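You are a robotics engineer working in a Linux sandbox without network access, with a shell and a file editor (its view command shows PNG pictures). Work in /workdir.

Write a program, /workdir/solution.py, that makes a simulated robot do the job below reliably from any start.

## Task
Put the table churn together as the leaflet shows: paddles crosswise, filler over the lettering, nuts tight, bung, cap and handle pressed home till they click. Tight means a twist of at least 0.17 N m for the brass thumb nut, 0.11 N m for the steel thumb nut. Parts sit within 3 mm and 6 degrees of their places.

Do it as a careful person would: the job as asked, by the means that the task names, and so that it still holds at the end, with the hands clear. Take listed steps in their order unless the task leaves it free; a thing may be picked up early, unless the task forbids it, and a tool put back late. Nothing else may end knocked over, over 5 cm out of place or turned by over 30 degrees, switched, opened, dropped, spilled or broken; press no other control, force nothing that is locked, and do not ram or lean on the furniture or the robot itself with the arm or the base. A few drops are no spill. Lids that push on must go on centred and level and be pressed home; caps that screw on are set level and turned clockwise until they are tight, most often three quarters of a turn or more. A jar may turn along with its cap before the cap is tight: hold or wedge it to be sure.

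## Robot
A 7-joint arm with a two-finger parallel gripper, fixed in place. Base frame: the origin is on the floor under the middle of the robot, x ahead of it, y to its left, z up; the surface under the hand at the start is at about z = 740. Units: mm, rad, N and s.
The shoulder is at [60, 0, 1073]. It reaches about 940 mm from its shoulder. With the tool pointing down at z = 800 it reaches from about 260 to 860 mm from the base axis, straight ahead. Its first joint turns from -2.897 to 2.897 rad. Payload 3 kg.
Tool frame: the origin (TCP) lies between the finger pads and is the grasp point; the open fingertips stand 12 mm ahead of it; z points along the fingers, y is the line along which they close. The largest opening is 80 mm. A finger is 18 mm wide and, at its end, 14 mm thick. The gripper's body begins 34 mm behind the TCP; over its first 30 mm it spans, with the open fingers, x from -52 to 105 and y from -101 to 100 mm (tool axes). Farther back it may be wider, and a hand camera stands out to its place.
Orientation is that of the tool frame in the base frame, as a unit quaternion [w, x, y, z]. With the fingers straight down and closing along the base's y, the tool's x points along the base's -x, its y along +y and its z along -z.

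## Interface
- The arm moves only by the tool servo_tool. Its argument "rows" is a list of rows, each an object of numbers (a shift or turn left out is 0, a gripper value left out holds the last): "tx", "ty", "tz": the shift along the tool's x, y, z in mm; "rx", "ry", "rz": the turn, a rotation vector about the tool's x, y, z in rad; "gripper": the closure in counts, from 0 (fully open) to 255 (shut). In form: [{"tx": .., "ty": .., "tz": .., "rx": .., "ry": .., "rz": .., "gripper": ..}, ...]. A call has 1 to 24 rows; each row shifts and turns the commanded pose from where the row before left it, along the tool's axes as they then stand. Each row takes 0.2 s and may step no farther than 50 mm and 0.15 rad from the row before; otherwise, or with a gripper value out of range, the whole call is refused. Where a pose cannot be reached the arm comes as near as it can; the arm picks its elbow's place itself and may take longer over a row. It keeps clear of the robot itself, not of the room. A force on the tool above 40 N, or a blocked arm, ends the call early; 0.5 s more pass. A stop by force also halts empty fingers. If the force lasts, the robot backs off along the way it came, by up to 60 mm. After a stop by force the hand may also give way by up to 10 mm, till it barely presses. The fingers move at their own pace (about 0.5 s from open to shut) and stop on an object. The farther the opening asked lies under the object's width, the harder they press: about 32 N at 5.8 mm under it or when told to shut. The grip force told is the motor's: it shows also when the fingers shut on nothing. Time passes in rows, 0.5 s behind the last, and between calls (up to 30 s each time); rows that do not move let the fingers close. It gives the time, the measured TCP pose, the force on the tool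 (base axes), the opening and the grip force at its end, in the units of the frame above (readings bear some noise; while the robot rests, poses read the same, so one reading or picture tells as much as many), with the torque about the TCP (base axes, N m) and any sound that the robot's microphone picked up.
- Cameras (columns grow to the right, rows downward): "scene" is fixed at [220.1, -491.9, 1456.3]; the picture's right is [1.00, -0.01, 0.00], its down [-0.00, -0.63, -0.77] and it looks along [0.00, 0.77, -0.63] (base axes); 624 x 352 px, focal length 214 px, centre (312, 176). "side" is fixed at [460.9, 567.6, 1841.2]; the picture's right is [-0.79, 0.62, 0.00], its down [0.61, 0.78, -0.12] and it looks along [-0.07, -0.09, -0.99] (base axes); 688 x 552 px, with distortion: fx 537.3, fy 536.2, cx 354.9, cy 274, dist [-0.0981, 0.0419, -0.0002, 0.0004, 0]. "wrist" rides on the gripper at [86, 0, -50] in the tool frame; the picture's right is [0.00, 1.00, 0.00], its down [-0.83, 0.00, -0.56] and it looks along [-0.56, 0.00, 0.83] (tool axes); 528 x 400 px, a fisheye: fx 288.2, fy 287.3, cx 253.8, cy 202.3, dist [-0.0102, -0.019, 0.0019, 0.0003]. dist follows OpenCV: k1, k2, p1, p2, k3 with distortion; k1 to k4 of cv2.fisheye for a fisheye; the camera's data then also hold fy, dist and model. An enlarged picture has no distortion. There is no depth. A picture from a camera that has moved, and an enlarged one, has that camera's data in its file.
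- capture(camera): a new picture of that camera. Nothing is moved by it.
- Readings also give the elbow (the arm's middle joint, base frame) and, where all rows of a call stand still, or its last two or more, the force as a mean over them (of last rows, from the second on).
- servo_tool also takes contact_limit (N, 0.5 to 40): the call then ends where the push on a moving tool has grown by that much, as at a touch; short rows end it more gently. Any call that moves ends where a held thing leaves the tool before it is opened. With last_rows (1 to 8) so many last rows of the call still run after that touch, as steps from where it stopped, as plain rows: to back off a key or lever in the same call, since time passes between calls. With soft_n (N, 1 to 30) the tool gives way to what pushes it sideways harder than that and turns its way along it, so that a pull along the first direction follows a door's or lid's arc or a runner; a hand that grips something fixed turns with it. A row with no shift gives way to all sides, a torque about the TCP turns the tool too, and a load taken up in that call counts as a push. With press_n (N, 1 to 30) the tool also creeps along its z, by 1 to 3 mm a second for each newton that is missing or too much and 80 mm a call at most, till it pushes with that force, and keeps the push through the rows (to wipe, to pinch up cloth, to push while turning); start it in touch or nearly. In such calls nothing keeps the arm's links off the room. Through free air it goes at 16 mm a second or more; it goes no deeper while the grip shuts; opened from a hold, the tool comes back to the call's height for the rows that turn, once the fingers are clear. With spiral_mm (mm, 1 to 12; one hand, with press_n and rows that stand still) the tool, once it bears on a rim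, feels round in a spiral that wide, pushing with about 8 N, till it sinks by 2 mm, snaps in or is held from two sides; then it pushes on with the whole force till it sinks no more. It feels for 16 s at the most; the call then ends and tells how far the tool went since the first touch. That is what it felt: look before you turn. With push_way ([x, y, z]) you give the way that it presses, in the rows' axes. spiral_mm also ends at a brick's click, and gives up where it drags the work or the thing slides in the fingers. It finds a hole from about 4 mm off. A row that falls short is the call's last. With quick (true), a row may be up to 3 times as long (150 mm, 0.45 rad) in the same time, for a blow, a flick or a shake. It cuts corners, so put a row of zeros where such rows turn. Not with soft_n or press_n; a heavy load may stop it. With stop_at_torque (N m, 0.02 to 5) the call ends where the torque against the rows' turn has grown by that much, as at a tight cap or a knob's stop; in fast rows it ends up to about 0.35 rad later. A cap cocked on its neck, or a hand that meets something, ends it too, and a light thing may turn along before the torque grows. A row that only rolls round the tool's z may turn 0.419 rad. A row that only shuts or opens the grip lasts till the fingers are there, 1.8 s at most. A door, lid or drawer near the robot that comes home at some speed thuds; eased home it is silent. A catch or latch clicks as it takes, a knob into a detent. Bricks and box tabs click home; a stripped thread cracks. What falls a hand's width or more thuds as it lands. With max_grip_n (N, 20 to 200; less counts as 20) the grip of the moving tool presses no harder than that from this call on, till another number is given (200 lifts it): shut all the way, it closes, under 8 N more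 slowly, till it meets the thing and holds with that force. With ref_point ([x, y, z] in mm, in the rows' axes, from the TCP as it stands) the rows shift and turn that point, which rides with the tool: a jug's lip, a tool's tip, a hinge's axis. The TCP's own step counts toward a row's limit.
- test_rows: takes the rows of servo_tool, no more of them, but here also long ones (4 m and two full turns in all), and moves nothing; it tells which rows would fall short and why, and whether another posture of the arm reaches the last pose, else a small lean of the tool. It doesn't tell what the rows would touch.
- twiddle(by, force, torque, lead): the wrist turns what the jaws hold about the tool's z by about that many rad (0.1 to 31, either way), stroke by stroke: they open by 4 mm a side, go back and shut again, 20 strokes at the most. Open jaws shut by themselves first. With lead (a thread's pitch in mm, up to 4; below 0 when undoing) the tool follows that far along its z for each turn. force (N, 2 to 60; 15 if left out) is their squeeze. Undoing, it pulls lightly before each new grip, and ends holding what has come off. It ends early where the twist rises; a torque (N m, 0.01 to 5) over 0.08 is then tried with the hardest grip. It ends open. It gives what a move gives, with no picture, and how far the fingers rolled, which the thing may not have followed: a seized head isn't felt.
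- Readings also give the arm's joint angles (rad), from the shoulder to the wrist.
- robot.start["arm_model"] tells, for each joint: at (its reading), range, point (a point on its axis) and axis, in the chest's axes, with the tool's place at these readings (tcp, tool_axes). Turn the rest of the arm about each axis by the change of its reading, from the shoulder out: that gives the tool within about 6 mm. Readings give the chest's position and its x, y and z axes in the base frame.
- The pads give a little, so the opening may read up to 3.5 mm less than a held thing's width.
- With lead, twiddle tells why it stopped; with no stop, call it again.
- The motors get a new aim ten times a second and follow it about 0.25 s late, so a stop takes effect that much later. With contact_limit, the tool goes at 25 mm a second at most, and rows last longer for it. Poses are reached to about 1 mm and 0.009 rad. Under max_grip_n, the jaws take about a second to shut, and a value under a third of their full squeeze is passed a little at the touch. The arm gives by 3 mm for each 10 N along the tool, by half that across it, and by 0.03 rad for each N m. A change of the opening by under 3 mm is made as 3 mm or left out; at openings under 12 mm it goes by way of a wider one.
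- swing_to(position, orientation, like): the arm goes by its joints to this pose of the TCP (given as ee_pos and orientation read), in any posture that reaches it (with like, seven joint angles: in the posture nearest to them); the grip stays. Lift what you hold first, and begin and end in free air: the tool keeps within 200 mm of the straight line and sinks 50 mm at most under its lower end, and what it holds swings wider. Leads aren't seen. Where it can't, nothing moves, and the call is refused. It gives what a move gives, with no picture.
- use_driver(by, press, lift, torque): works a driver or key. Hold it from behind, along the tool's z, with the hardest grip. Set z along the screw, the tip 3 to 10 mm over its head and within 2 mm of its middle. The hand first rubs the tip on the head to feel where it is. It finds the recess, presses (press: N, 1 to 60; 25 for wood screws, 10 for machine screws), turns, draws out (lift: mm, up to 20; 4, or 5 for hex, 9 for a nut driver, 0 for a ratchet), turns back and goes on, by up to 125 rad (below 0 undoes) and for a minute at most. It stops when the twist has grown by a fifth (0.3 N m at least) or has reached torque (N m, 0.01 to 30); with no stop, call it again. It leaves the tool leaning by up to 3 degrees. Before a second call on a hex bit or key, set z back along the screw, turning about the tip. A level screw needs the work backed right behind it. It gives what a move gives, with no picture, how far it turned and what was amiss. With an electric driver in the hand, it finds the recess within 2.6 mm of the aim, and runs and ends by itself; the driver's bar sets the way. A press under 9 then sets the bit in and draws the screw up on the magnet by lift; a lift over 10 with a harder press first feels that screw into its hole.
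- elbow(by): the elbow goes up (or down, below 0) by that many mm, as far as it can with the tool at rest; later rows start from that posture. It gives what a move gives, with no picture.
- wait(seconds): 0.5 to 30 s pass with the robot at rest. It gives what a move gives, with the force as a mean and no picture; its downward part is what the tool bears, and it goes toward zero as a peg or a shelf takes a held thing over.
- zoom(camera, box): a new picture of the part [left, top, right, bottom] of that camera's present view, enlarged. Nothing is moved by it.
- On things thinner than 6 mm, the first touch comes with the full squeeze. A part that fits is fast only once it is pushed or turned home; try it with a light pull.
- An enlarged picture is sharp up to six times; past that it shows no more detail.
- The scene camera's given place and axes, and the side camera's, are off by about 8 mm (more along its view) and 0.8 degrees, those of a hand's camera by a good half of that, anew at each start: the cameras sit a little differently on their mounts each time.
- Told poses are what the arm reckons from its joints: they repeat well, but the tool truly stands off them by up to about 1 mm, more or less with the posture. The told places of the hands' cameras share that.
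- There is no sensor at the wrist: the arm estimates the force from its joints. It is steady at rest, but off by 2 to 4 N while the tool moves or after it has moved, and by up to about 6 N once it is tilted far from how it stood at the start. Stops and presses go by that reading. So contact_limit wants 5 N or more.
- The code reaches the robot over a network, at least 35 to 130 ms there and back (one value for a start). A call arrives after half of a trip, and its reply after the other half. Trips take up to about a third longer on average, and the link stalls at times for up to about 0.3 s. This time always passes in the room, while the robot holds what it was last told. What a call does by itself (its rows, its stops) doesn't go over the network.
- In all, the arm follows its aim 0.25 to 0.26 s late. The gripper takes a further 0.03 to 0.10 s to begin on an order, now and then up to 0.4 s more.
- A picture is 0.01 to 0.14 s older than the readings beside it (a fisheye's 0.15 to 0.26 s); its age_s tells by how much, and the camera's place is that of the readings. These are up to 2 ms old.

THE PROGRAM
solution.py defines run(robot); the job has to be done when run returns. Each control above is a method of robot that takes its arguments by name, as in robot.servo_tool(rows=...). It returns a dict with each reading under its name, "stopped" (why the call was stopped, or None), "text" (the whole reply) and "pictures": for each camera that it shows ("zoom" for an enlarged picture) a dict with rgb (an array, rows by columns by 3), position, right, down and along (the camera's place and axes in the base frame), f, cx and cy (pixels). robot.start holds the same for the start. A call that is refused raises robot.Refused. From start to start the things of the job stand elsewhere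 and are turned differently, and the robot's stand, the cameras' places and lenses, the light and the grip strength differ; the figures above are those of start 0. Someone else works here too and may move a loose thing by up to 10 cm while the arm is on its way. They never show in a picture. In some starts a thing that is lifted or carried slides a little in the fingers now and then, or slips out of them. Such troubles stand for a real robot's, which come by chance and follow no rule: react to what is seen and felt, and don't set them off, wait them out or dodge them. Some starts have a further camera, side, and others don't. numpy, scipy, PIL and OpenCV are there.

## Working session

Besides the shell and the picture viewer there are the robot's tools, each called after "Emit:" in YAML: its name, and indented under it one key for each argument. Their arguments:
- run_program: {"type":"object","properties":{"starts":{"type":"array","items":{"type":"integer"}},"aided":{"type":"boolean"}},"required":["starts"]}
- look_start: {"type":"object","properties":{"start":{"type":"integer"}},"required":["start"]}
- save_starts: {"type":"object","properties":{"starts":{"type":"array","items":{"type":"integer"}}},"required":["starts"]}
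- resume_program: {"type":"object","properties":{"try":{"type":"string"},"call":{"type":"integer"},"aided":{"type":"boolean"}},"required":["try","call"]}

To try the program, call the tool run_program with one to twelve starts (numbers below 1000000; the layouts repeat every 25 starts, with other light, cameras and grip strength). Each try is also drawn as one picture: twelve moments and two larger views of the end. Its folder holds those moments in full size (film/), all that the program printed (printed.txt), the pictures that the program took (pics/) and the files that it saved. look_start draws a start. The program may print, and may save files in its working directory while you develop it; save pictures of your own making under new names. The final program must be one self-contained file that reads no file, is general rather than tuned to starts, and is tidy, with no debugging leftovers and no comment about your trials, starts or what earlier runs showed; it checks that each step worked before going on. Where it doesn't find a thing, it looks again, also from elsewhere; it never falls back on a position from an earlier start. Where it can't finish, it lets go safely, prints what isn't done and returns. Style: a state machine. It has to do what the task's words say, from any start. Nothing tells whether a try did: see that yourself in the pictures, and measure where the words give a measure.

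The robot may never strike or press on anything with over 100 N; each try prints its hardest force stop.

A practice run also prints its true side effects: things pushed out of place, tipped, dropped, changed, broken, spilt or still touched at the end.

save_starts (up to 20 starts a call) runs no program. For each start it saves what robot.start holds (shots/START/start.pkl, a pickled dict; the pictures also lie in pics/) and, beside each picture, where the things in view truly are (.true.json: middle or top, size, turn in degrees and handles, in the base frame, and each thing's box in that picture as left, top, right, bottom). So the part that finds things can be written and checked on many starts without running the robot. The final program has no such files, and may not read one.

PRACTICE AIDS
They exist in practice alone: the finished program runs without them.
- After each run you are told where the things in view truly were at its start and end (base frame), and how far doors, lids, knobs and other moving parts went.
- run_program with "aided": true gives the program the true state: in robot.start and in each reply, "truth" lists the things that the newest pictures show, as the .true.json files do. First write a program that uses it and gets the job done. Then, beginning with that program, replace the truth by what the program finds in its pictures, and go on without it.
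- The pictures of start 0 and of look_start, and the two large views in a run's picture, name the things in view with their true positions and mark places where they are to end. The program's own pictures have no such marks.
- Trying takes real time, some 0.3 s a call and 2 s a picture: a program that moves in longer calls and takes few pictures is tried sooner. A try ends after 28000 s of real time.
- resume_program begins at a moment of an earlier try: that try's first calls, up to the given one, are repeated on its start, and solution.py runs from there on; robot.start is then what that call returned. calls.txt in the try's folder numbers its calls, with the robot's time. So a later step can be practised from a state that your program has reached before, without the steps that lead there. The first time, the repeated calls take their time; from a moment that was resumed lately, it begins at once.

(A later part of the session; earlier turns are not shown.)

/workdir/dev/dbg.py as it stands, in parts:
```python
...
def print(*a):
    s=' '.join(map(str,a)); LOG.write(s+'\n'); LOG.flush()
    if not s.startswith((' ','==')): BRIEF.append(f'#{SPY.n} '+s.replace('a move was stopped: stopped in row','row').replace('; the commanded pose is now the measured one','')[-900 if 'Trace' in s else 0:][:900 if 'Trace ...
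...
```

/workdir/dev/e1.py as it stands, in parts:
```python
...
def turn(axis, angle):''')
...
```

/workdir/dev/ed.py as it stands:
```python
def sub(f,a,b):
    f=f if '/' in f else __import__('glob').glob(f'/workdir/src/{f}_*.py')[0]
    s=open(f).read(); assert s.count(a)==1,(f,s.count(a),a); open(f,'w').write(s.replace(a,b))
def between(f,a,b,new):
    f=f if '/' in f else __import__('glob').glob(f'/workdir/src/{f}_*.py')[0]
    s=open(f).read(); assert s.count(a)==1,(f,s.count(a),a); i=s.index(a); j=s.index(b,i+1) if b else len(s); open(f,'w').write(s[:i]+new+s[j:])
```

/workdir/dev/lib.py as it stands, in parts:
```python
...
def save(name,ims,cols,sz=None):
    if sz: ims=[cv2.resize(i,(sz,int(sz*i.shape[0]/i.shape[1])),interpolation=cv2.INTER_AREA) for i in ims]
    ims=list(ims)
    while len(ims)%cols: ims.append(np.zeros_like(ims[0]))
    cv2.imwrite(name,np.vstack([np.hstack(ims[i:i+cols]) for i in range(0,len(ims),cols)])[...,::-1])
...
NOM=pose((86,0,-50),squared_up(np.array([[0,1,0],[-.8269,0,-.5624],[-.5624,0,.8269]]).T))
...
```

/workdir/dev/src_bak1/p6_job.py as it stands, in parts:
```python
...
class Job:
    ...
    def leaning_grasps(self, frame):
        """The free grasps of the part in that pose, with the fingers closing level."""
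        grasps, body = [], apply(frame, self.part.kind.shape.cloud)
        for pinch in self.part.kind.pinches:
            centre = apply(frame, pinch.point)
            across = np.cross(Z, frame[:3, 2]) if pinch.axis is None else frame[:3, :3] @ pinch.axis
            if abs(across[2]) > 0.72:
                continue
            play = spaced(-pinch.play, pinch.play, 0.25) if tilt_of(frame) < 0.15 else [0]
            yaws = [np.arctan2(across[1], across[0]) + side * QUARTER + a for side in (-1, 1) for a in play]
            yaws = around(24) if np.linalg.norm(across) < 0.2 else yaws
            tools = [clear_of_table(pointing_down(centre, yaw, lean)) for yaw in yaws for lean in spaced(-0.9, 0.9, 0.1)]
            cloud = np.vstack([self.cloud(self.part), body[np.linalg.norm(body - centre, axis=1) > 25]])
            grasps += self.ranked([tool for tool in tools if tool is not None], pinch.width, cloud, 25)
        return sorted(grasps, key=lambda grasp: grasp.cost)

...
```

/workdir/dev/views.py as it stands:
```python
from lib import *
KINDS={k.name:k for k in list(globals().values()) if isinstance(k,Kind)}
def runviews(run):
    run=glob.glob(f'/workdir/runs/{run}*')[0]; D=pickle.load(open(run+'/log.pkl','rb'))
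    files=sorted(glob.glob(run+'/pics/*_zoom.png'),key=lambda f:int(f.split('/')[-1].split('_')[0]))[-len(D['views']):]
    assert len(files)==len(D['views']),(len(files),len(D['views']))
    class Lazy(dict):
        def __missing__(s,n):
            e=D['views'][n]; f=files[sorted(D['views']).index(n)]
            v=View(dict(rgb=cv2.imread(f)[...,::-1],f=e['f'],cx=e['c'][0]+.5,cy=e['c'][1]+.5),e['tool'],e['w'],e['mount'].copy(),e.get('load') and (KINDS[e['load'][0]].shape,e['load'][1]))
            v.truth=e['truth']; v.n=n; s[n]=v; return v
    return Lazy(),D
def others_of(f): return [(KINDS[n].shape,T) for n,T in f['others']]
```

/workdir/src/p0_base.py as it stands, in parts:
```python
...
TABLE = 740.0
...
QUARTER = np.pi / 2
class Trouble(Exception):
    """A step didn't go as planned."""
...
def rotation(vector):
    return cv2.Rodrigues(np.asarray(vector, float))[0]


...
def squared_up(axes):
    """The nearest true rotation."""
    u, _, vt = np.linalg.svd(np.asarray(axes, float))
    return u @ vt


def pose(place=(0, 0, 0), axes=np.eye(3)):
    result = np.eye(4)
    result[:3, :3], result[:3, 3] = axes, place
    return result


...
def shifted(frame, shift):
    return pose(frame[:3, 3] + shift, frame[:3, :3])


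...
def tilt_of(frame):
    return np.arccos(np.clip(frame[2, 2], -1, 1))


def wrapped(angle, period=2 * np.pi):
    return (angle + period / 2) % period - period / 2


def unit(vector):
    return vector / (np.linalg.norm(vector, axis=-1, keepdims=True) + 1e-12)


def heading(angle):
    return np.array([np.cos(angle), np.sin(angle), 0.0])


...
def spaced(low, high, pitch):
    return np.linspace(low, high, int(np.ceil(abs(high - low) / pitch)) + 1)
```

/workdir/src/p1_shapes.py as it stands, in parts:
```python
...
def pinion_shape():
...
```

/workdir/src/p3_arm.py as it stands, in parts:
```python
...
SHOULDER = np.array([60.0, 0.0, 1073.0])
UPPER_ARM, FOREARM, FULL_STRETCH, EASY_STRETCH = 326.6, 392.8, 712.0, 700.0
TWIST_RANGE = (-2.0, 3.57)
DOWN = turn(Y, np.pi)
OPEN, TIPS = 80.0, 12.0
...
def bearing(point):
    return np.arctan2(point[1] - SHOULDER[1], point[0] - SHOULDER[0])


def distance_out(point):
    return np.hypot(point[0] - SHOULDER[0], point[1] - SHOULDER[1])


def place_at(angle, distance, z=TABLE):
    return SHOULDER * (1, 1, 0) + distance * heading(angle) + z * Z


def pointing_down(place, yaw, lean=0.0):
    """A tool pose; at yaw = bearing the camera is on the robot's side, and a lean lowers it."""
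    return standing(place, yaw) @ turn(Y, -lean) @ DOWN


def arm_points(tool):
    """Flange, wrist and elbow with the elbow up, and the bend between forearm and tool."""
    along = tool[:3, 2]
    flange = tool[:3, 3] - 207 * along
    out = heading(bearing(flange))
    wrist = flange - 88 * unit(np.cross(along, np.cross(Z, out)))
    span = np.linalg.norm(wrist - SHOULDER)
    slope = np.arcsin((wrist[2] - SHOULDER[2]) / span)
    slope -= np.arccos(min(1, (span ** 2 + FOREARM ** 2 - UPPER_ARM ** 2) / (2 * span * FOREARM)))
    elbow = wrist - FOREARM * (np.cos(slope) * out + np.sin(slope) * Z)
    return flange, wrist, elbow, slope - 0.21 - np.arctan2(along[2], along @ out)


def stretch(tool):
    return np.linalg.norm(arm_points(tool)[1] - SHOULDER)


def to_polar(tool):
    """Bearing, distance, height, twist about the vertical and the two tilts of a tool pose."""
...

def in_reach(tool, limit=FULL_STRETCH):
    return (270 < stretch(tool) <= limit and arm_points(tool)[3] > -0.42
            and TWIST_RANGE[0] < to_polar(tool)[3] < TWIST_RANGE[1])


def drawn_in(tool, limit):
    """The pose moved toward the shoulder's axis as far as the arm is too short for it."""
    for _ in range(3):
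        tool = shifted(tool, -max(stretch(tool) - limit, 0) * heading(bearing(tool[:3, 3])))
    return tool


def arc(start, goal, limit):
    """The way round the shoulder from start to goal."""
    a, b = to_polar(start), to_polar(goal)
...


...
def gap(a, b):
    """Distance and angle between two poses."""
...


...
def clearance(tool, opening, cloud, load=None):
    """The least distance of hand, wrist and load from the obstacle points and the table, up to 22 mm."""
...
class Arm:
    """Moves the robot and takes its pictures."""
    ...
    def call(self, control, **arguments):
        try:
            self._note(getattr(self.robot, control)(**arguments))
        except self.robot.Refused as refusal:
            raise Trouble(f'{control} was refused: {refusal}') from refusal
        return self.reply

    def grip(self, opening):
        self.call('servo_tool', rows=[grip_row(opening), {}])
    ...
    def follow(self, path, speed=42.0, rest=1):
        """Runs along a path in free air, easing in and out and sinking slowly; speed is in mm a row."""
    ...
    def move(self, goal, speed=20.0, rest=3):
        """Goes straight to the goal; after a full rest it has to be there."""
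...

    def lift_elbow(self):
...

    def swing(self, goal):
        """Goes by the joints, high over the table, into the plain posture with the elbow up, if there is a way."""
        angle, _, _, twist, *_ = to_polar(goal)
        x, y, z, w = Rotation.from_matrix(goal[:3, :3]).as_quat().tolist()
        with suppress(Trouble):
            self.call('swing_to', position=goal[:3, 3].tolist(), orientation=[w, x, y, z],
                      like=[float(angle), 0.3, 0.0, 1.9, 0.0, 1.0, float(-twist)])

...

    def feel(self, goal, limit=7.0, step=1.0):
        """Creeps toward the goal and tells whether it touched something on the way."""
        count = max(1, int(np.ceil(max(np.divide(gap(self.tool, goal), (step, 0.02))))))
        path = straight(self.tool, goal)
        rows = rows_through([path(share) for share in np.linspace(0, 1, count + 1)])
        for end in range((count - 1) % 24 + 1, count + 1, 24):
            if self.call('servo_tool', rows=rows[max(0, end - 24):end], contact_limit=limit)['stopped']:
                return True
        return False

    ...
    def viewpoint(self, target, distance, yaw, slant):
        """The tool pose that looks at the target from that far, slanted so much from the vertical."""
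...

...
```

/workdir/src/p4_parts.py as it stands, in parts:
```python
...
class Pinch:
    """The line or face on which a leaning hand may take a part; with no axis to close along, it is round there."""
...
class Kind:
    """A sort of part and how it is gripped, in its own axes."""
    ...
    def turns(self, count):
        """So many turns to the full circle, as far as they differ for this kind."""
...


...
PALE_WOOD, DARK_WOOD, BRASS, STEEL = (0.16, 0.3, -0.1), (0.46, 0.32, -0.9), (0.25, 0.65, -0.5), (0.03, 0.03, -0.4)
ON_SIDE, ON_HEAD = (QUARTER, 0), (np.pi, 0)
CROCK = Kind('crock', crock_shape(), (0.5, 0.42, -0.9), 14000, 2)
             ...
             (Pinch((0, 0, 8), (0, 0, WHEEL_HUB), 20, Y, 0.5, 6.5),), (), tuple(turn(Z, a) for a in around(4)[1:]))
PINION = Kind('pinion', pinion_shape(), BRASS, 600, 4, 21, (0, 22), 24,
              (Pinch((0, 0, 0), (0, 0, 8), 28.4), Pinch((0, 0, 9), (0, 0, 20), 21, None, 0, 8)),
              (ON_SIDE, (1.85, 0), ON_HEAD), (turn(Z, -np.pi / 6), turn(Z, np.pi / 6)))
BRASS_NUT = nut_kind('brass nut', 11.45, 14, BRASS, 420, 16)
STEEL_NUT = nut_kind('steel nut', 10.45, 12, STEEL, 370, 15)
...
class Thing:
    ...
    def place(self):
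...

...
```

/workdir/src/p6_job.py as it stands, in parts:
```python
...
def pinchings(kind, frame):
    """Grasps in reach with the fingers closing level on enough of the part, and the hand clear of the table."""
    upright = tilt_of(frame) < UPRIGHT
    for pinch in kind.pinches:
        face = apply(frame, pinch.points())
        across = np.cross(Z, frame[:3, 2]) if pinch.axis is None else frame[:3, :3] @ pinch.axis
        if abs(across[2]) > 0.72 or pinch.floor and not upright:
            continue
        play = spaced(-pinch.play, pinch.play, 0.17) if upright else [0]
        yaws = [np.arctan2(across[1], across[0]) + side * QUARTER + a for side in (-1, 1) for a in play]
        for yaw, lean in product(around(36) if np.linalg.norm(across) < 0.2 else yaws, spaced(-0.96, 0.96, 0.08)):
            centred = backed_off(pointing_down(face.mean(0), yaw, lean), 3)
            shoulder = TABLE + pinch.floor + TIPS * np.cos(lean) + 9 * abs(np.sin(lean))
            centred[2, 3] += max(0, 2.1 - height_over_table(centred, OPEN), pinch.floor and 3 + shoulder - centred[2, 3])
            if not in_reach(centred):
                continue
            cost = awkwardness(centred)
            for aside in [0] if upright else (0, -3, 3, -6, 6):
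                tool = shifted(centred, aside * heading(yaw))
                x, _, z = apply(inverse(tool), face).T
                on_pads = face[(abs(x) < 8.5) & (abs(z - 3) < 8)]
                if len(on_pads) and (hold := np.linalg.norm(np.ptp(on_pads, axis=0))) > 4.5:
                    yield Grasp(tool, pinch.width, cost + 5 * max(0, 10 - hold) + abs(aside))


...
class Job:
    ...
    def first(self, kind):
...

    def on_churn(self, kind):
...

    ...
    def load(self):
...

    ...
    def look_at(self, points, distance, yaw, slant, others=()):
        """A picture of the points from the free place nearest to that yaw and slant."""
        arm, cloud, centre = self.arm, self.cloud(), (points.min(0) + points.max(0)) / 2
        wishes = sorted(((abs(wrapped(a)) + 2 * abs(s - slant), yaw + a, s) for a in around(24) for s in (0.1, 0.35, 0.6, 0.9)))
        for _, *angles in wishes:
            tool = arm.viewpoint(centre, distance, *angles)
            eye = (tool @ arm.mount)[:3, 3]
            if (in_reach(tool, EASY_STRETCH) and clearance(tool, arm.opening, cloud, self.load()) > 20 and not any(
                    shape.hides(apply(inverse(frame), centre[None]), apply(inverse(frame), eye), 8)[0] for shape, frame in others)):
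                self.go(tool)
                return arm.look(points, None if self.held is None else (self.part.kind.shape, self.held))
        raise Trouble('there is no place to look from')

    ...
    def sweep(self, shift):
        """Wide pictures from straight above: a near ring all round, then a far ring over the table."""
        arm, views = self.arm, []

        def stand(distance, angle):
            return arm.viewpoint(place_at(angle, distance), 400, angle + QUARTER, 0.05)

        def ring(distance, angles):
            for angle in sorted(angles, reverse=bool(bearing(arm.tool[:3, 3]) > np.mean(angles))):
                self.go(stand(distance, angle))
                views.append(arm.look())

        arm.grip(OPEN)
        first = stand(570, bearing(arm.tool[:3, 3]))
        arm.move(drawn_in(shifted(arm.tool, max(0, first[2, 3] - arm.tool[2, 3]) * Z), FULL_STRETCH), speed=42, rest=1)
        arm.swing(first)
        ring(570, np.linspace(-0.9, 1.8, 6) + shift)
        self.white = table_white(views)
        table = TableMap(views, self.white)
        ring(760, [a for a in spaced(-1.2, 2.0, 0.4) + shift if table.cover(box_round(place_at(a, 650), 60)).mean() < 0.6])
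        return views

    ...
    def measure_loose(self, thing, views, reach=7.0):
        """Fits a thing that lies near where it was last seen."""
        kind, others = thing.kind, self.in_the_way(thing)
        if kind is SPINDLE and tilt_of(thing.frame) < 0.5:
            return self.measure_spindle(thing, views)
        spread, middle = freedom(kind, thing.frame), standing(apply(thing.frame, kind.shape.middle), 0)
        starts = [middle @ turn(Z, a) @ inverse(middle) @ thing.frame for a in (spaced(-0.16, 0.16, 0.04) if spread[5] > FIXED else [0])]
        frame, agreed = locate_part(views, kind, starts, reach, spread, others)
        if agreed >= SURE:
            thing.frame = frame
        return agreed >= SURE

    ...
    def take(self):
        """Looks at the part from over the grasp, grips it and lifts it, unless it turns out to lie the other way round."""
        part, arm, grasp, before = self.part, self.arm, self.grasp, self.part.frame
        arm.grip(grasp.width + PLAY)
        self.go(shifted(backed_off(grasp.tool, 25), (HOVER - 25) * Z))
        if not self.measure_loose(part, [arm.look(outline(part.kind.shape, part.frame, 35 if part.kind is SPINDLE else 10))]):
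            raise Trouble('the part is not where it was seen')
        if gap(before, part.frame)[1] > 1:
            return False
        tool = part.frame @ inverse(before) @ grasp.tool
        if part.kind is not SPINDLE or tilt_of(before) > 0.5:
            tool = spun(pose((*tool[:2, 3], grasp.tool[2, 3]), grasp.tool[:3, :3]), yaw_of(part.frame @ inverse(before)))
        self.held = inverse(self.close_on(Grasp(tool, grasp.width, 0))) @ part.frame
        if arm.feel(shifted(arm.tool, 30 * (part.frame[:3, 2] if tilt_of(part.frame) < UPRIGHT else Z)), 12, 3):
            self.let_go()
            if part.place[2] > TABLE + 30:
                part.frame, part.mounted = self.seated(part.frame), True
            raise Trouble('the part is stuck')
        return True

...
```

```bash
cd /workdir/dev; cat t_post.py qs.py lib.py; grep -n -A3 "left the tool" ../runs/03*/log.txt | cut -c1-330 | head -30
```

```text
from views import *
st=pickle.load(open('../shots/0/start.pkl','rb')); print(st['arm_model']['range'])
for r in sorted(glob.glob('../runs/029*')+glob.glob('../runs/030*')):
    L=pickle.load(open(r+'/log.pkl','rb')); out={}
    for n,name,p,j,e,t in L['q'][4:]:
        if abs(j[4])>1.3 or j[5]<0.1 or abs(j[2])>1.05:
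            m=[m for m in L['marks'] if m['n']<n][-1]
            out.setdefault((m['state'],STEPS[min(m['step'],12)].name),[]).append((n,round(distance_out(p)),round(p[2]),[round(x,1) for x in j[1:]]))
    for k,v in out.items(): print(r[-10:],k,len(v),v[0],v[-1] if len(v)>1 else '')
# how well the model's bend tells joint 6
L=pickle.load(open('../runs/030_start22/log.pkl','rb')); Q={n:j for n,name,p,j,e,t in L['q']}
for n,v in list(L['views'].items())[::6]:
    j=Q.get(n-1) or Q.get(n-2)
    if j: print(n,round(arm_points(v['tool'])[3],2),round(to_polar(v['tool'])[3],2),round(distance_out(arm_points(v['tool'])[2])),j[1:])
import pickle,sys,glob,numpy as np
D=pickle.load(open(glob.glob(f'/workdir/runs/{sys.argv[1]}*')[0]+'/log.pkl','rb')); a,b=(int(x) for x in sys.argv[2:4])
for n,name,p,q,e,t in D['q']:
    if a<=n<=b: print(n,name[:5],round(np.arctan2(p[1],p[0]-60),2),round(np.hypot(p[1],p[0]-60)),round(p[2]),np.round(q,2).tolist(),round(e[2]))
import glob,pickle,sys,time,json
for f in sorted(glob.glob('/workdir/src/p[0-9]_*.py')): exec(compile(open(f).read(),f,'exec'))
def draw(view,items,k=1.5,others=()):
    im=cv2.resize(np.uint8(view.image),None,fx=k,fy=k,interpolation=cv2.INTER_CUBIC)
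    for sh,T in items:
        P,uv,n=view.edges(sh,T,others)
        if not len(P): continue
        off,st=view.nearest_edges(uv,n,3)
        for p,o,s in zip(uv,off,st): cv2.circle(im,tuple(np.int32(((p+.5)*k-.5)*16)),int(16*1.3),(0,90,255) if abs(o)<1.5 and s>.3 else (255,0,255),-1,cv2.LINE_AA,4)
    return im
def save(name,ims,cols,sz=None):
    if sz: ims=[cv2.resize(i,(sz,int(sz*i.shape[0]/i.shape[1])),interpolation=cv2.INTER_AREA) for i in ims]
    ims=list(ims)
    while len(ims)%cols: ims.append(np.zeros_like(ims[0]))
    cv2.imwrite(name,np.vstack([np.hstack(ims[i:i+cols]) for i in range(0,len(ims),cols)])[...,::-1])
def label(im,t): cv2.putText(im,t,(4,22),0,.7,(0,0,0),4); cv2.putText(im,t,(4,22),0,.7,(255,255,0),1); return im
NOM=pose((86,0,-50),squared_up(np.array([[0,1,0],[-.8269,0,-.5624],[-.5624,0,.8269]]).T))
def axes_of(pic):
    u,_,vt=np.linalg.svd(np.array([pic['right'],pic['down'],pic['along']],float).T); return u@vt
def oldviews(run,mount):
    L=pickle.load(open(f'/workdir/runs/{run}/log.pkl','rb'))
    return [View(e['pic'],pose(e['p'],axes_of(e['pic'])@NOM[:3,:3].T),e['w'],mount) for e in L]
def newviews(run):
    D=pickle.load(open(f'/workdir/runs/{run}/log.pkl','rb')); mount=D['mount'].copy()
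    V=[View(e['pic'],e['tool'],e['w'],mount) for e in D['log']]
    for v,e in zip(V,D['log']): v.tag=e['tag']; v.truth=e.get('truth',[])
    return V
def truths(V):
    T={}
    for v in V:
        for t in v.truth: T[(t['name'],tuple(t['centre']))]=t
    return list(T.values())
def tframe(t): return standing((*t['centre'][:2],740),np.radians(t['yaw']))
../runs/030_start8/log.txt:113:   #272 servo_tool   p=[42.4, 752.5, 930.6] F=[-1.7, 0.4, -0.1] M=[-0.15, -0.34, -0.2] w=0.0  stopped in row 6: the held thing left the tool; the commanded pose is now the measured one
../runs/030_start8/log.txt:114:lid: a move was stopped: stopped in row 6: the held thing left the tool; the commanded pose is now the measured one
../runs/030_start8/log.txt-115-== recover [lid] call 272 t=573 wall=689
../runs/030_start8/log.txt-116-   #273 wait {'seconds': 1.5}  p=[42.3, 752.6, 930.8] F=[-1.8, 0.4, 0.2] M=[-0.15, -0.36, -0.2] w=0.0  
../runs/030_start8/log.txt-117-   #274 servo_tool  [143] p=[42.3, 752.6, 930.8] F=[-1.9, 0.2, 0.4] M=[-0.12, -0.37, -0.21] w=35.0  
--
../runs/031_start0/log.txt:73:   #230 servo_tool {'contact_limit': 12}  p=[131.3, 593.9, 861.0] F=[2.2, -0.2, -1.0] M=[-0.03, 0.3, 0.17] w=0.0  stopped in row 10: the held thing left the tool; the commanded pose is now the measured one
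../runs/031_start0/log.txt-74-   #231 servo_tool  [201] p=[131.3, 593.9, 861.0] F=[2.3, -0.2, -0.9] M=[-0.03, 0.32, 0.17] w=17.1  
../runs/031_start0/log.txt-75-first paddle: the part is stuck
../runs/031_start0/log.txt-76-== recover [first paddle] call 231 t=486 wall=581
```

```bash
cd /workdir/dev; cat > t_post2.py <<'E'
from lib import *
st=pickle.load(open('../shots/0/start.pkl','rb')); M=st['arm_model']
def fk(q):
    T=np.eye(4)
    for at,p,ax,a in zip(M['at'],M['point'],M['axis'],q):
        T=T@pose(p)@pose(axes=rotation(np.array(ax)*(a-at)))@pose(-np.array(p))
    F=T@pose(M['tcp'],squared_up(np.array(M['tool_axes'])).T); return shifted(F,np.array(st['chest position']))
def wrist_angles(tool):
    flange,wrist,elbow,bend=arm_points(tool)
    side=np.cross(Z,heading(bearing(flange)))
    fore=rotation(side*0.21)@unit(wrist-elbow)
    c=np.cross(fore,tool[:3,2]); h=unit(c); tw=to_polar(tool)[3]
    t=np.arctan2(-tool[:3,0]@h,tool[:3,1]@h)
    return c@side,tw+wrapped(t-tw),bend,tw
rows=[]
for r in sorted(glob.glob('../runs/029*')+glob.glob('../runs/03*')):
    L=pickle.load(open(r+'/log.pkl','rb'))
    for n,name,p,j,e,t in L['q'][4:]:
        F=fk(j); rows.append((np.linalg.norm(F[:3,3]-p),*wrist_angles(F),*j,tilt_of(F@DOWN),stretch(F),distance_out(p),p[2]))
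R=np.array(rows); np.save('post.npy',R); print(len(R),np.percentile(R[:,0],[50,99]))
np.set_printoptions(linewidth=200,suppress=True,precision=2)
good=abs(R[:,7])<.3
print('margin vs sin(q6)',np.percentile((R[:,1]-np.sin(R[:,10]))[good],[1,10,50,90,99]))
print('roll+q7',np.percentile((R[:,2]+R[:,11])[good],[0.1,1,10,50,90,99,99.9]),'twist+q7',np.percentile((R[:,4]+R[:,11])[good],[.1,1,10,50,90,99,99.9]))
for lo,hi in zip(np.arange(-.5,1,.1),np.arange(-.4,1.1,.1)):
    s=(R[:,1]>=lo)&(R[:,1]<hi)
    if s.any(): print(f'{lo:.1f}',s.sum(),'q5>1.3',np.mean(abs(R[s,9])>1.3).round(2),'q3>1',np.mean(abs(R[s,7])>1).round(2),'q6',np.percentile(R[s,10],[5,50,95]))
E
python3 t_post2.py
```

```text
10404 [0.65301953 1.52213814]
margin vs sin(q6) [-0.28 -0.14 -0.    0.    0.  ]
roll+q7 [-3.43 -0.23 -0.08  0.    0.09  0.66  2.48] twist+q7 [-2.86 -1.33 -0.12  0.03  0.24  0.5   1.07]
-0.4 26 q5>1.3 0.42 q3>1 0.0 q6 [-0.39 -0.32  0.49]
-0.3 51 q5>1.3 0.71 q3>1 0.18 q6 [-0.28  0.07  0.42]
-0.2 108 q5>1.3 0.31 q3>1 0.0 q6 [-0.56 -0.14  0.36]
-0.1 55 q5>1.3 0.18 q3>1 0.0 q6 [-0.16  0.03  0.52]
-0.0 59 q5>1.3 0.22 q3>1 0.0 q6 [-0.57  0.07  0.55]
0.1 115 q5>1.3 0.0 q3>1 0.09 q6 [0.12 0.18 0.25]
0.2 257 q5>1.3 0.14 q3>1 0.05 q6 [-0.57  0.27  0.5 ]
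0.3 309 q5>1.3 0.0 q3>1 0.07 q6 [0.32 0.38 0.48]
0.4 340 q5>1.3 0.0 q3>1 0.03 q6 [0.43 0.5  0.65]
0.5 741 q5>1.3 0.0 q3>1 0.01 q6 [0.54 0.6  0.7 ]
0.6 1581 q5>1.3 0.0 q3>1 0.01 q6 [0.66 0.74 0.93]
0.7 2884 q5>1.3 0.0 q3>1 0.01 q6 [0.79 0.9  1.26]
0.8 2140 q5>1.3 0.0 q3>1 0.0 q6 [0.94 1.08 1.57]
0.9 1738 q5>1.3 0.0 q3>1 0.0 q6 [1.16 1.31 1.75]
```

```bash
cd /workdir/dev; cat > e9.py <<'E'
from ed import *
sub('p3','''    """Flange, wrist and elbow with the elbow up, and the bend between forearm and tool."""''','''    """Flange, wrist and elbow with the elbow up, and the way along which the forearm turns."""''')
sub('p3','''    return flange, wrist, elbow, slope - 0.21 - np.arctan2(along[2], along @ out)''','''    return flange, wrist, elbow, np.cos(slope - 0.21) * out + np.sin(slope - 0.21) * Z''')
between('p3','def in_reach(','def drawn_in','''def in_reach(tool, limit=FULL_STRETCH, spare=0.0):
    """Whether the arm takes that pose with its wrist well bent, and with so much of its roll to spare."""
    flange, wrist, _, forearm = arm_points(tool)
    if not 270 < np.linalg.norm(wrist - SHOULDER) <= limit:
        return False
    hinge, twist = np.cross(forearm, tool[:3, 2]), to_polar(tool)[3]
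    roll = twist + wrapped(np.arctan2(-tool[:3, 0] @ hinge, tool[:3, 1] @ hinge) - twist)
    return (hinge @ heading(bearing(flange) + QUARTER) > 0.2
            and all(TWIST_RANGE[0] + spare < angle < TWIST_RANGE[1] - spare for angle in (twist, roll)))


''')
sub('p3','''            raise Trouble(f'{control} was refused: {refusal}') from refusal
''','''            raise Trouble(f'{control} was refused: {refusal}') from refusal
        if 'left the tool' in str(self.reply['stopped']):
            raise Trouble('the part has slipped out of the fingers')
''')
between('p3','    def swing(self, goal):','    def feel(','''    def unwind(self):
        """Rises high over the table and goes by the joints into the plain posture with the elbow up, if there is a way."""
        angle = bearing(self.tool[:3, 3])
        goal = pointing_down(place_at(angle, 570, 1090), angle + 0.8)
        self.move(drawn_in(shifted(self.tool, max(0, goal[2, 3] - self.tool[2, 3]) * Z), FULL_STRETCH), speed=30, rest=1)
        x, y, z, w = Rotation.from_matrix(goal[:3, :3]).as_quat().tolist()
        with suppress(Trouble):
            self.call('swing_to', position=goal[:3, 3].tolist(), orientation=[w, x, y, z],
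                      like=[float(angle), 0.3, 0.0, 1.9, 0.0, 1.0, -0.8])

    def hop(self, goal, cloud, load):
        """Goes up, across and down, no higher than the obstacles ask, and tells whether it got there."""
        limit = max(EASY_STRETCH, min(stretch(self.tool), 718), stretch(goal))
        for height in max(self.tool[2, 3], goal[2, 3]) + np.arange(0, 320, 20):
            a, b = (shifted(end, (height - end[2, 3]) * Z) for end in (self.tool, goal))
            across = arc(a, b, limit)
            count = int(max(np.divide(gap(a, b), (14, 0.12)))) + 2
            if all(clearance(across(share), self.opening, cloud, load) > 12 for share in np.linspace(0, 1, count)):
                break
        for end in (across(0), across(1)):
            if max(np.divide(gap(self.tool, end), (2, 0.02))) > 1 and gap(end, goal)[0] > 8:
                self.follow(arc(self.tool, end, limit))
                self.lift_elbow()
        if gap(self.tool, across(1))[0] > 60 < gap(goal, across(1))[0]:
            return False
        self.follow(arc(self.tool, goal, limit + 1), rest=3)
        self.lift_elbow()
        return max(np.divide(gap(self.tool, goal), (15, 0.08))) < 1

    def travel(self, goal, cloud, load=None):
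        """Goes over the obstacles to the goal; where the joints are wound up, it unwinds them first."""
        joints = self.reply['joint angles']
        if abs(joints[2]) > 1.2 or abs(joints[4]) > 1.7 or not self.hop(goal, cloud, load):
            self.unwind()
            if not self.hop(goal, cloud, load):
                raise Trouble('the arm does not get there')

''')
sub('p6','''        first = stand(570, bearing(arm.tool[:3, 3]))
        arm.move(drawn_in(shifted(arm.tool, max(0, first[2, 3] - arm.tool[2, 3]) * Z), FULL_STRETCH), speed=42, rest=1)
        arm.swing(first)
''','''        arm.unwind()
''')
sub('p6','in_reach(tool, EASY_STRETCH) and clearance(tool, arm.opening, cloud, self.load()) > 20','in_reach(tool, EASY_STRETCH, 0.5) and clearance(tool, arm.opening, cloud, self.load()) > 20')
sub('p6','''            if part.place[2] > TABLE + 30:
''','''            if np.hypot(*(part.place - self.on_churn(CROCK).place)[:2]) < 95:
''')
E
python3 e9.py; python3 - <<'E'
from lib import *
A=Arm.__new__(Arm); A.mount=NOM
print(A.viewpoint(place_at(1,570),400,1+QUARTER,.05)[:3,3], distance_out(A.viewpoint(place_at(1,570),400,1+QUARTER,.05)[:3,3]))
E
grep -h swing_to ../runs/03[01]*/log.txt | cut -c1-200 | head -40
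```

```text
[ 344.89047686  494.45913875 1052.05210287] 570.6596391026463
   #3 swing_to {'q': [1.66, 0.147, -0.216, 1.963, -0.545, 1.206, -1.131]}  p=[213.9, 547.9, 1052.5] F=[1.4, 0.8, -1.3] M=[0.07, 0.06, 0.11] w=80.0  
   #3 swing_to {'q': [-0.314, 0.162, -0.342, 1.951, -0.522, 1.197, -1.15]}  p=[461.4, -408.4, 1052.2] F=[-3.8, 1.2, -1.1] M=[-0.34, -0.14, 0.11] w=80.0  
   #643 swing_to {'q': [-0.251, 0.157, -0.363, 1.986, -0.529, 1.171, -1.136]}  p=[473.9, -387.9, 1042.0] F=[-2.1, 1.6, 0.3] M=[-0.1, -0.29, 0.0] w=80.0  
   #3 swing_to {'q': [1.895, 0.15, 0.059, 1.951, -0.579, 1.225, -1.115]}  p=[-67.7, 556.5, 1052.5] F=[-1.1, 0.5, 2.6] M=[-0.12, -0.05, -0.07] w=80.0  
   #177 swing_to {'q': [1.614, 0.155, -0.206, 1.967, -0.546, 1.196, -1.122]}  p=[232.6, 542.8, 1046.7] F=[-0.1, 0.8, 0.7] M=[-0.07, 0.17, 0.02] w=80.0  
   #3 swing_to {'q': [1.012, 0.155, -0.218, 1.953, -0.541, 1.213, -1.134]}  p=[514.6, 344.4, 1052.3] F=[1.2, -1.6, 0.7] M=[0.35, 0.11, 0.04] w=80.0  
   #3 swing_to {'q': [0.923, 0.157, -0.346, 1.955, -0.518, 1.201, -1.157]}  p=[576.6, 242.8, 1053.6] F=[-1.3, -0.5, -0.4] M=[-0.07, -0.25, 0.15] w=80.1  
   #492 swing_to {'q': [0.384, 0.147, -0.211, 1.937, -0.531, 1.222, -1.154]}  p=[632.6, 17.1, 1061.7] F=[1.3, 0.1, -1.8] M=[-0.15, 0.14, 0.01] w=79.5  
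   #3 swing_to {'q': [1.292, 0.161, -0.281, 1.951, -0.532, 1.206, -1.138]}  p=[429.9, 436.3, 1052.0] F=[-1.5, -0.6, 0.0] M=[-0.13, -0.12, -0.11] w=80.0  
   #278 swing_to {'q': [1.758, 0.154, 0.045, 1.941, -0.579, 1.236, -1.112]}  p=[18.6, 570.5, 1055.4] F=[-2.4, 0.8, -0.5] M=[-0.03, -0.27, -0.26] w=80.0  
   #707 swing_to {'q': [0.894, 0.161, -0.394, 1.951, -0.513, 1.201, -1.154]}  p=[594.4, 203.1, 1054.9] F=[-1.4, 0.3, 1.0] M=[0.09, -0.17, -0.2] w=79.8  
   #3 swing_to {'q': [1.164, 0.152, -0.126, 1.955, -0.557, 1.216, -1.126]}  p=[420.1, 442.6, 1052.1] F=[-0.5, 0.3, -0.4] M=[0.0, -0.03, 0.16] w=80.0  
   #93 swing_to {'q': [1.655, 0.162, -0.358, 1.974, -0.527, 1.185, -1.129]}  p=[288.1, 520.6, 1044.9] F=[0.4, 2.3, -0.4] M=[-0.15, 0.03, -0.03] w=80.0  
   #174 swing_to {'q': [1.77, 0.155, -0.182, 1.969, -0.553, 1.197, -1.115]}  p=[134.1, 564.0, 1045.1] F=[0.0, 1.6, -1.5] M=[-0.02, 0.03, -0.04] w=80.0  
   #3 swing_to {'q': [0.323, 0.154, -0.232, 1.955, -0.541, 1.21, -1.138]}  p=[629.8, -31.1, 1053.3] F=[-1.2, -2.5, 0.5] M=[0.15, 0.11, 0.03] w=80.2  
   #93 swing_to {'q': [1.288, 0.164, -0.147, 1.957, -0.562, 1.206, -1.115]}  p=[373.9, 477.7, 1045.8] F=[0.0, 1.2, 0.6] M=[0.14, 0.09, -0.16] w=80.2  
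   #133 swing_to {'q': [1.253, 0.168, -0.236, 1.957, -0.548, 1.201, -1.122]}  p=[428.3, 437.4, 1045.0] F=[-0.3, -0.6, 1.8] M=[0.24, 0.03, 0.13] w=80.2  
   #174 swing_to {'q': [1.271, 0.168, -0.236, 1.957, -0.545, 1.199, -1.122]}  p=[420.1, 444.6, 1045.6] F=[-0.9, -0.4, 0.9] M=[0.12, 0.0, 0.09] w=80.2  
   #278 swing_to {'q': [1.346, 0.169, -0.264, 1.957, -0.541, 1.199, -1.126]}  p=[398.4, 461.2, 1045.9] F=[-1.1, -0.1, 1.2] M=[0.14, 0.13, 0.09] w=79.4  
   #419 swing_to {'q': [1.086, 0.164, -0.197, 1.96, -0.553, 1.201, -1.121]}  p=[481.3, 386.3, 1045.5] F=[0.9, -1.0, -0.7] M=[0.0, 0.24, -0.03] w=80.2  
   #493 swing_to {'q': [1.082, 0.168, -0.188, 1.955, -0.557, 1.204, -1.115]}  p=[480.9, 387.3, 1045.2] F=[1.0, -0.8, 1.7] M=[0.06, 0.23, 0.07] w=80.2  
   #561 swing_to {'q': [1.096, 0.166, -0.175, 1.953, -0.555, 1.21, -1.119]}  p=[469.3, 398.9, 1046.0] F=[-0.2, -1.3, 1.0] M=[-0.01, 0.08, -0.01] w=80.2  
   #629 swing_to {'q': [1.14, 0.166, -0.26, 1.962, -0.545, 1.194, -1.129]}  p=[484.3, 383.0, 1045.5] F=[0.0, -1.6, 1.6] M=[0.11, 0.12, -0.02] w=80.2  
   #694 swing_to {'q': [1.124, 0.168, -0.267, 1.96, -0.546, 1.196, -1.121]}  p=[493.1, 373.3, 1045.1] F=[0.8, -2.0, 0.7] M=[0.16, 0.19, 0.11] w=80.2  
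   #764 swing_to {'q': [1.096, 0.166, -0.197, 1.957, -0.557, 1.203, -1.115]}  p=[478.2, 390.2, 1046.2] F=[0.2, -1.2, 2.1] M=[0.05, 0.13, -0.05] w=80.2  
   #3 swing_to {'q': [0.604, 0.157, -0.188, 1.95, -0.546, 1.21, -1.136]}  p=[611.4, 152.1, 1052.4] F=[0.2, 1.5, -0.2] M=[-0.28, -0.28, -0.12] w=80.1  
   #95 swing_to {'q': [1.325, 0.147, -0.112, 1.937, -0.557, 1.239, -1.122]}  p=[339.5, 498.5, 1061.2] F=[0.3, 1.4, -1.1] M=[-0.32, -0.15, -0.06] w=80.1  
   #159 swing_to {'q': [1.326, 0.145, -0.08, 1.941, -0.565, 1.236, -1.124]}  p=[324.1, 506.2, 1060.4] F=[0.3, 0.3, 0.2] M=[-0.17, -0.17, 0.06] w=80.1  
   #207 swing_to {'q': [1.215, 0.143, -0.119, 1.943, -0.555, 1.232, -1.124]}  p=[395.0, 462.4, 1061.2] F=[0.4, 1.9, 0.9] M=[-0.3, -0.03, 0.0] w=80.1  
   #259 swing_to {'q': [1.347, 0.143, -0.108, 1.943, -0.559, 1.23, -1.127]}  p=[326.4, 505.5, 1061.0] F=[0.4, 1.3, -0.2] M=[-0.28, -0.11, 0.18] w=80.1  
   #324 swing_to {'q': [1.271, 0.145, -0.019, 1.939, -0.567, 1.241, -1.121]}  p=[322.5, 507.3, 1060.7] F=[1.1, 0.3, 0.7] M=[-0.23, -0.1, -0.05] w=80.1  
   #383 swing_to {'q': [1.304, 0.145, -0.066, 1.937, -0.565, 1.241, -1.124]}  p=[328.4, 504.3, 1061.3] F=[0.9, 0.0, 0.9] M=[-0.06, -0.17, 0.06] w=80.1  
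   #433 swing_to {'q': [1.306, 0.145, -0.061, 1.941, -0.564, 1.237, -1.121]}  p=[325.0, 506.2, 1060.4] F=[0.1, 0.0, 0.5] M=[-0.02, -0.11, 0.31] w=80.1  
   #487 swing_to {'q': [1.23, 0.143, 0.023, 1.941, -0.574, 1.243, -1.117]}  p=[322.3, 507.0, 1060.7] F=[0.0, -0.6, 1.9] M=[0.03, -0.17, 0.21] w=80.1  
   #537 swing_to {'q': [1.288, 0.145, -0.042, 1.939, -0.564, 1.241, -1.126]}  p=[324.7, 505.9, 1060.5] F=[-0.3, -0.3, 0.5] M=[-0.16, -0.12, 0.18] w=80.1  
   #589 swing_to {'q': [1.293, 0.147, -0.049, 1.937, -0.569, 1.243, -1.119]}  p=[325.7, 505.8, 1060.5] F=[-0.3, -0.4, 1.1] M=[-0.11, -0.09, 0.06] w=80.1  
   #3 swing_to {'q': [0.599, 0.157, -0.25, 1.955, -0.539, 1.206, -1.138]}  p=[619.9, 115.4, 1052.5] F=[-1.3, 0.1, -1.7] M=[0.02, -0.06, 0.07] w=79.9  
   #127 swing_to {'q': [1.278, 0.129, -0.051, 1.963, -0.567, 1.225, -1.127]}  p=[332.0, 497.1, 1059.2] F=[-0.4, 1.0, -2.2] M=[0.0, -0.17, -0.04] w=79.9  
   #202 swing_to {'q': [1.04, 0.133, -0.218, 1.967, -0.548, 1.215, -1.136]}  p=[502.9, 353.3, 1058.4] F=[-2.1, -0.4, -2.5] M=[0.21, -0.2, 0.29] w=79.9  
   #253 swing_to {'q': [1.138, 0.131, -0.086, 1.963, -0.562, 1.223, -1.133]}  p=[413.4, 443.3, 1059.0] F=[-0.8, 1.9, -0.5] M=[0.06, -0.17, -0.08] w=79.9  
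```

```bash
cd /workdir/dev; cat > e9.py <<'E'
from ed import *
sub('p3','''                self.lift_elbow()
        if gap(self.tool, across(1))[0] > 60 < gap(goal, across(1))[0]:
            return False
''','''                self.lift_elbow()
                if gap(self.tool, end)[0] > 60:
                    return False
''')
E
python3 e9.py; grep -h "left the tool" ../runs/0[23]*/log.txt | grep '#' | cut -c1-170; cat > t_hop.py <<'E'
from lib import *
E
for r in 029_start2 029_start10 029_start17 029_start19 030_start18 030_start8 030_start20 030_start21 030_start22 030_start23 031_start0 031_start1 031_start3 031_start4 031_start5 031_start11; do echo $r; done > runs.txt; ls ../runs | head -80 | tr '\n' ' '
```

```text
   #237 servo_tool   p=[717.8, 215.8, 791.4] F=[-0.4, -0.1, -3.0] M=[0.15, 0.07, -0.06] w=0.0  stopped in row 8: the held thing left the tool; the commanded pose is now t
   #314 servo_tool   p=[326.2, 353.1, 923.4] F=[0.4, -0.2, -1.9] M=[0.07, 0.01, 0.02] w=0.0 {'heard': 'thud'} stopped in row 6: the held thing left the tool; the commande
   #229 servo_tool   p=[181.8, 552.1, 790.3] F=[2.0, 0.3, -2.0] M=[-0.08, 0.21, -0.01] w=0.0  stopped in row 6: the held thing left the tool; the commanded pose is now th
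   #277 servo_tool   p=[183.0, 551.4, 899.9] F=[-0.5, 0.3, -0.4] M=[0.01, 0.12, -0.16] w=0.0  stopped in row 4: the held thing left the tool; the commanded pose is now th
   #324 servo_tool   p=[183.0, 553.1, 790.9] F=[1.2, -0.1, 0.2] M=[-0.17, 0.19, 0.24] w=0.0  stopped in row 8: the held thing left the tool; the commanded pose is now the
   #671 servo_tool   p=[624.1, 202.0, 957.1] F=[0.2, -0.8, 1.5] M=[0.13, 0.11, -0.07] w=0.0 {'heard': 'thud'} stopped in row 5: the held thing left the tool; the commande
   #336 servo_tool   p=[352.9, 534.4, 869.7] F=[-1.0, 0.8, -0.6] M=[-0.05, 0.01, -0.11] w=0.0  stopped in row 4: the held thing left the tool; the commanded pose is now t
   #100 servo_tool   p=[440.6, 687.4, 901.9] F=[-1.1, 0.6, 0.9] M=[-0.15, -0.33, -0.22] w=0.0  stopped in row 7: the held thing left the tool; the commanded pose is now t
   #272 servo_tool   p=[42.4, 752.5, 930.6] F=[-1.7, 0.4, -0.1] M=[-0.15, -0.34, -0.2] w=0.0  stopped in row 6: the held thing left the tool; the commanded pose is now th
   #230 servo_tool {'contact_limit': 12}  p=[131.3, 593.9, 861.0] F=[2.2, -0.2, -1.0] M=[-0.03, 0.3, 0.17] w=0.0  stopped in row 10: the held thing left the tool; the com
003_start0 004_start0 005_start0 006_start0 007_start0 008_start0 009_start0 009_start8 010_start0 011_start0 012_start0 013_start0 014_start0 015_start0 016_start0 017_start0 018_start0 019_start0 020_start0 021_start0 022_start0 023_start0 024_start0 025_start1 025_start2 025_start3 025_start4 025_start5 025_start6 026_start3 026_start4 026_start6 027_start10 027_start11 027_start12 027_start13 027_start14 027_start15 027_start16 027_start7 027_start8 027_start9 028_start10 028_start15 028_start2 028_start7 028_start8 028_start9 029_start10 029_start17 029_start18 029_start19 029_start2 029_start8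 030_start18 030_start20 030_start21 030_start22 030_start23 030_start8 031_start0 031_start1 031_start11 031_start3 031_start4 031_start5 
```

```bash
cd /workdir/dev; cat > e9.py <<'E'
from ed import *
between('p4',"PINION = Kind(","BRASS_NUT = ","""PINION = Kind('pinion', pinion_shape(), BRASS, 600, 4, 21, (0, 22), 24, (Pinch((0, 0, 0), (0, 0, 20), 21, None, 0, 8),),
              (ON_SIDE, (QUARTER, 0.17), (QUARTER, 0.35), ON_HEAD), (turn(Z, -np.pi / 6), turn(Z, np.pi / 6)))
""")
sub('p6',"        if abs(across[2]) > 0.72 or pinch.floor and not upright:\n","        if abs(across[2]) > 0.72:\n")
sub('p6',"        play = spaced(-pinch.play, pinch.play, 0.17) if upright else [0]\n","        play, floor = (spaced(-pinch.play, pinch.play, 0.17), pinch.floor) if upright else ([0], 0)\n")
sub('p6',"TABLE + pinch.floor + TIPS","TABLE + floor + TIPS")
sub('p6',"pinch.floor and 3 + shoulder","floor and 3 + shoulder")
sub('p6',"spaced(-0.16, 0.16, 0.04) if spread[5]","spaced(-0.28, 0.28, 0.04) if spread[5]")
E
python3 e9.py; (for r in 025_start1 025_start3 026_start4 025_start5 026_start6 028_start7 030_start8 028_start9 029_start10 031_start11 027_start12 027_start13; do timeout 250 python3 real.py $r 2>&1 | tail -1; done) > o1.txt & (for r in 031_start0 029_start2 027_start14 028_start15 027_start16 029_start17 030_start18 029_start19 030_start20 030_start21 030_start22 030_start23; do timeout 250 python3 real.py $r 2>&1 | tail -1; done) > o2.txt; wait; cat o1.txt o2.txt
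```

```text
025_start1 ['first paddle r=431 w24 -5>-5 t0.0', 'lid r=830 w26 18>18 t0.0', 'second brass nut r=708 w22 5>5 t0.0', 'wheel r=705 w20 -9>-9 t0.0', 'handle r=546 w21 -46>40 t0.0']
IndexError: list index out of range
026_start4 ['collar r=549 w26 -18>-18 t0.0', 'bung r=436 w29 -5>-5 t0.0', 'steel nut r=362 w20 -9>-9 t0.0', 'handle r=560 w21 32>-54 t0.0']
IndexError: list index out of range
026_start6 ['collar r=452 w26 -5>-5 t0.0', 'bung r=420 w29 -5>-5 t0.0', 'handle r=468 w21 -46>42 t0.0']
028_start7 ['collar r=416 w26 -5>-5 t0.0', 'first brass nut r=398 w22 -5>-5 t0.0', 'first brass nut r=451 w22 -5>-5 t0.0', 'cap r=804 w18 18>18 t0.0', 'handle r=437 w21 -5>-5 t1.5', 'handle r=594 w21 9>-57 t0.3']
030_start8 ['SHIFT spindle 47 0s', 'second paddle r=849 w8 18>18 t0.0', 'lid r=803 w8 5>5 t0.0', 'second brass nut r=598 w22 9>9 t0.0', 'handle r=613 w21 28>-52 t0.0']
028_start9 ['lid r=841 w8 18>18 t0.0', 'steel nut r=436 w20 -41>-41 t0.0', 'handle r=657 w21 -46>41 t0.0']
029_start10 ['second brass nut r=834 w22 23>23 t0.0', 'bung r=442 w29 -5>-5 t0.0', 'SHIFT steel nut 35 7s', 'steel nut r=804 w20 5>5 t0.0', 'handle r=545 w21 -41>42 t0.0']
031_start11 ['first brass nut r=425 w22 -5>-5 t0.0', 'handle r=465 w21 9>-59 t0.3']
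027_start12 ['FAIL steel nut r=875', 'handle r=601 w21 -41>41 t0.0']
027_start13 ['collar r=678 w26 -23>-23 t0.0', 'second paddle r=794 w8 14>14 t0.0', 'first brass nut r=443 w22 -5>-5 t0.0', 'second brass nut r=708 w22 14>14 t0.0', 'SHIFT bung 20 9s', 'bung r=528 w29 -46>-46 t0.0', 'handle r=789 w21 32>-57 t0.0']
031_start0 ['second paddle r=831 w24 18>18 t0.0', 'handle r=787 w21 28>28 t1.5', 'handle r=597 w21 -32>40 t0.2']
029_start2 ['second paddle r=811 w8 14>14 t0.0', 'lid r=838 w8 37>37 t0.0', 'SHIFT cap 47 37s', 'cap r=770 w18 -5>-5 t0.0', 'handle r=673 w21 0>0 t1.5', 'handle r=581 w21 -41>42 t0.0']
027_start14 ['second brass nut r=829 w22 23>23 t0.0', 'pinion r=442 w21 -5>-5 t0.0', 'handle r=443 w21 -5>-5 t1.5', 'handle r=579 w21 32>-52 t0.0']
028_start15 ['second paddle r=824 w8 14>14 t0.0', 'lid r=863 w8 23>23 t0.0', 'pinion r=448 w21 0>0 t0.0', 'handle r=641 w21 14>-56 t0.3']
027_start16 ['cap r=816 w18 23>23 t0.0', 'handle r=516 w21 9>9 t1.5', 'handle r=561 w21 -41>42 t0.0']
029_start17 ['second paddle r=675 w8 -9>-9 t0.0', 'lid r=842 w8 37>37 t0.0', 'second brass nut r=814 w22 23>23 t0.0', 'pinion r=768 w21 5>5 t0.0', 'handle r=645 w21 28>-58 t0.0']
030_start18 ['first paddle r=704 w24 0>0 t0.0', 'collar r=421 w26 -5>-5 t0.0', 'second brass nut r=821 w22 14>14 t0.0', 'SHIFT cap 20 9s', 'cap r=487 w18 -50>-50 t0.0', 'handle r=534 w21 0>0 t1.5', 'handle r=598 w21 9>-57 t0.3']
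029_start19 ['SHIFT handle 20 2s', 'handle r=529 w21 0>0 t1.5', 'handle r=597 w21 9>-57 t0.3']
030_start20 ['first paddle r=404 w24 -5>-5 t0.0', 'SHIFT wheel 47 19s', 'wheel r=699 w20 28>28 t0.0', 'handle r=661 w21 -23>47 t0.3']
030_start21 ['lid r=820 w26 18>18 t0.0', 'first brass nut r=551 w22 5>5 t0.0', 'SHIFT handle 35 22s', 'handle r=513 w21 0>-0 t1.5', 'handle r=561 w21 -41>42 t0.0']
030_start22 ['first paddle r=801 w24 9>9 t0.0', 'second paddle r=815 w8 9>9 t0.0', 'pinion r=853 w21 32>32 t0.0', 'handle r=669 w21 23>-58 t0.1']
030_start23 ['bung r=434 w29 -5>-5 t0.0', 'handle r=773 w21 28>-57 t0.0']
```

```bash
cd /workdir/dev; sed 's#/workdir/src/#/workdir/dev/src_bak4/#' lib.py > libold.py; sed 's/from lib import/from libold import/' real.py > realold.py; (python3 realold.py 027_start12 029_start2 030_start18 > o1.txt &  python3 real.py 031_start3 031_start5 031_start4 031_start1 027_start12; wait); cat o1.txt; grep -v "^   " ../runs/027_start12/log.txt | tail -30
```

```text
031_start3 ['second paddle r=800 w24 18>18 t0.0', 'first brass nut r=363 w22 -9>-9 t0.0', 'handle r=548 w21 9>-58 t0.3']
031_start5 ['lid r=838 w8 14>14 t0.0', 'SHIFT first brass nut 35 11s', 'first brass nut r=792 w22 5>5 t0.0', 'second brass nut r=813 w22 23>23 t0.0', 'cap r=608 w18 -32>-32 t0.0', 'handle r=620 w21 28>-57 t0.0']
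031_start4 ['collar r=549 w26 -18>-18 t0.0', 'bung r=436 w29 -5>-5 t0.0', 'steel nut r=362 w20 -9>-9 t0.0', 'handle r=560 w21 32>-54 t0.0']
031_start1 ['first brass nut r=425 w22 -5>-5 t0.0', 'handle r=465 w21 9>-59 t0.3']
027_start12 ['FAIL steel nut r=875', 'handle r=601 w21 -41>41 t0.0']
027_start12 ['steel nut r=875 w20 -37>-37 t0.0', 'handle r=601 w21 -41>41 t0.0']
029_start2 ['second paddle r=811 w8 14>14 t0.0', 'lid r=838 w8 37>37 t0.0', 'SHIFT cap 47 44s', 'cap r=770 w18 -5>-5 t0.0', 'handle r=673 w21 0>0 t1.5', 'handle r=581 w21 -41>42 t0.0']
030_start18 ['first paddle r=704 w24 0>0 t0.0', 'second brass nut r=821 w22 14>14 t0.0', 'cap r=487 w18 14>14 t0.0', 'handle r=534 w21 28>-58 t0.0']
== survey [spindle] call 0 t=0 wall=0
== study_crock [spindle] call 67 t=142 wall=390
```

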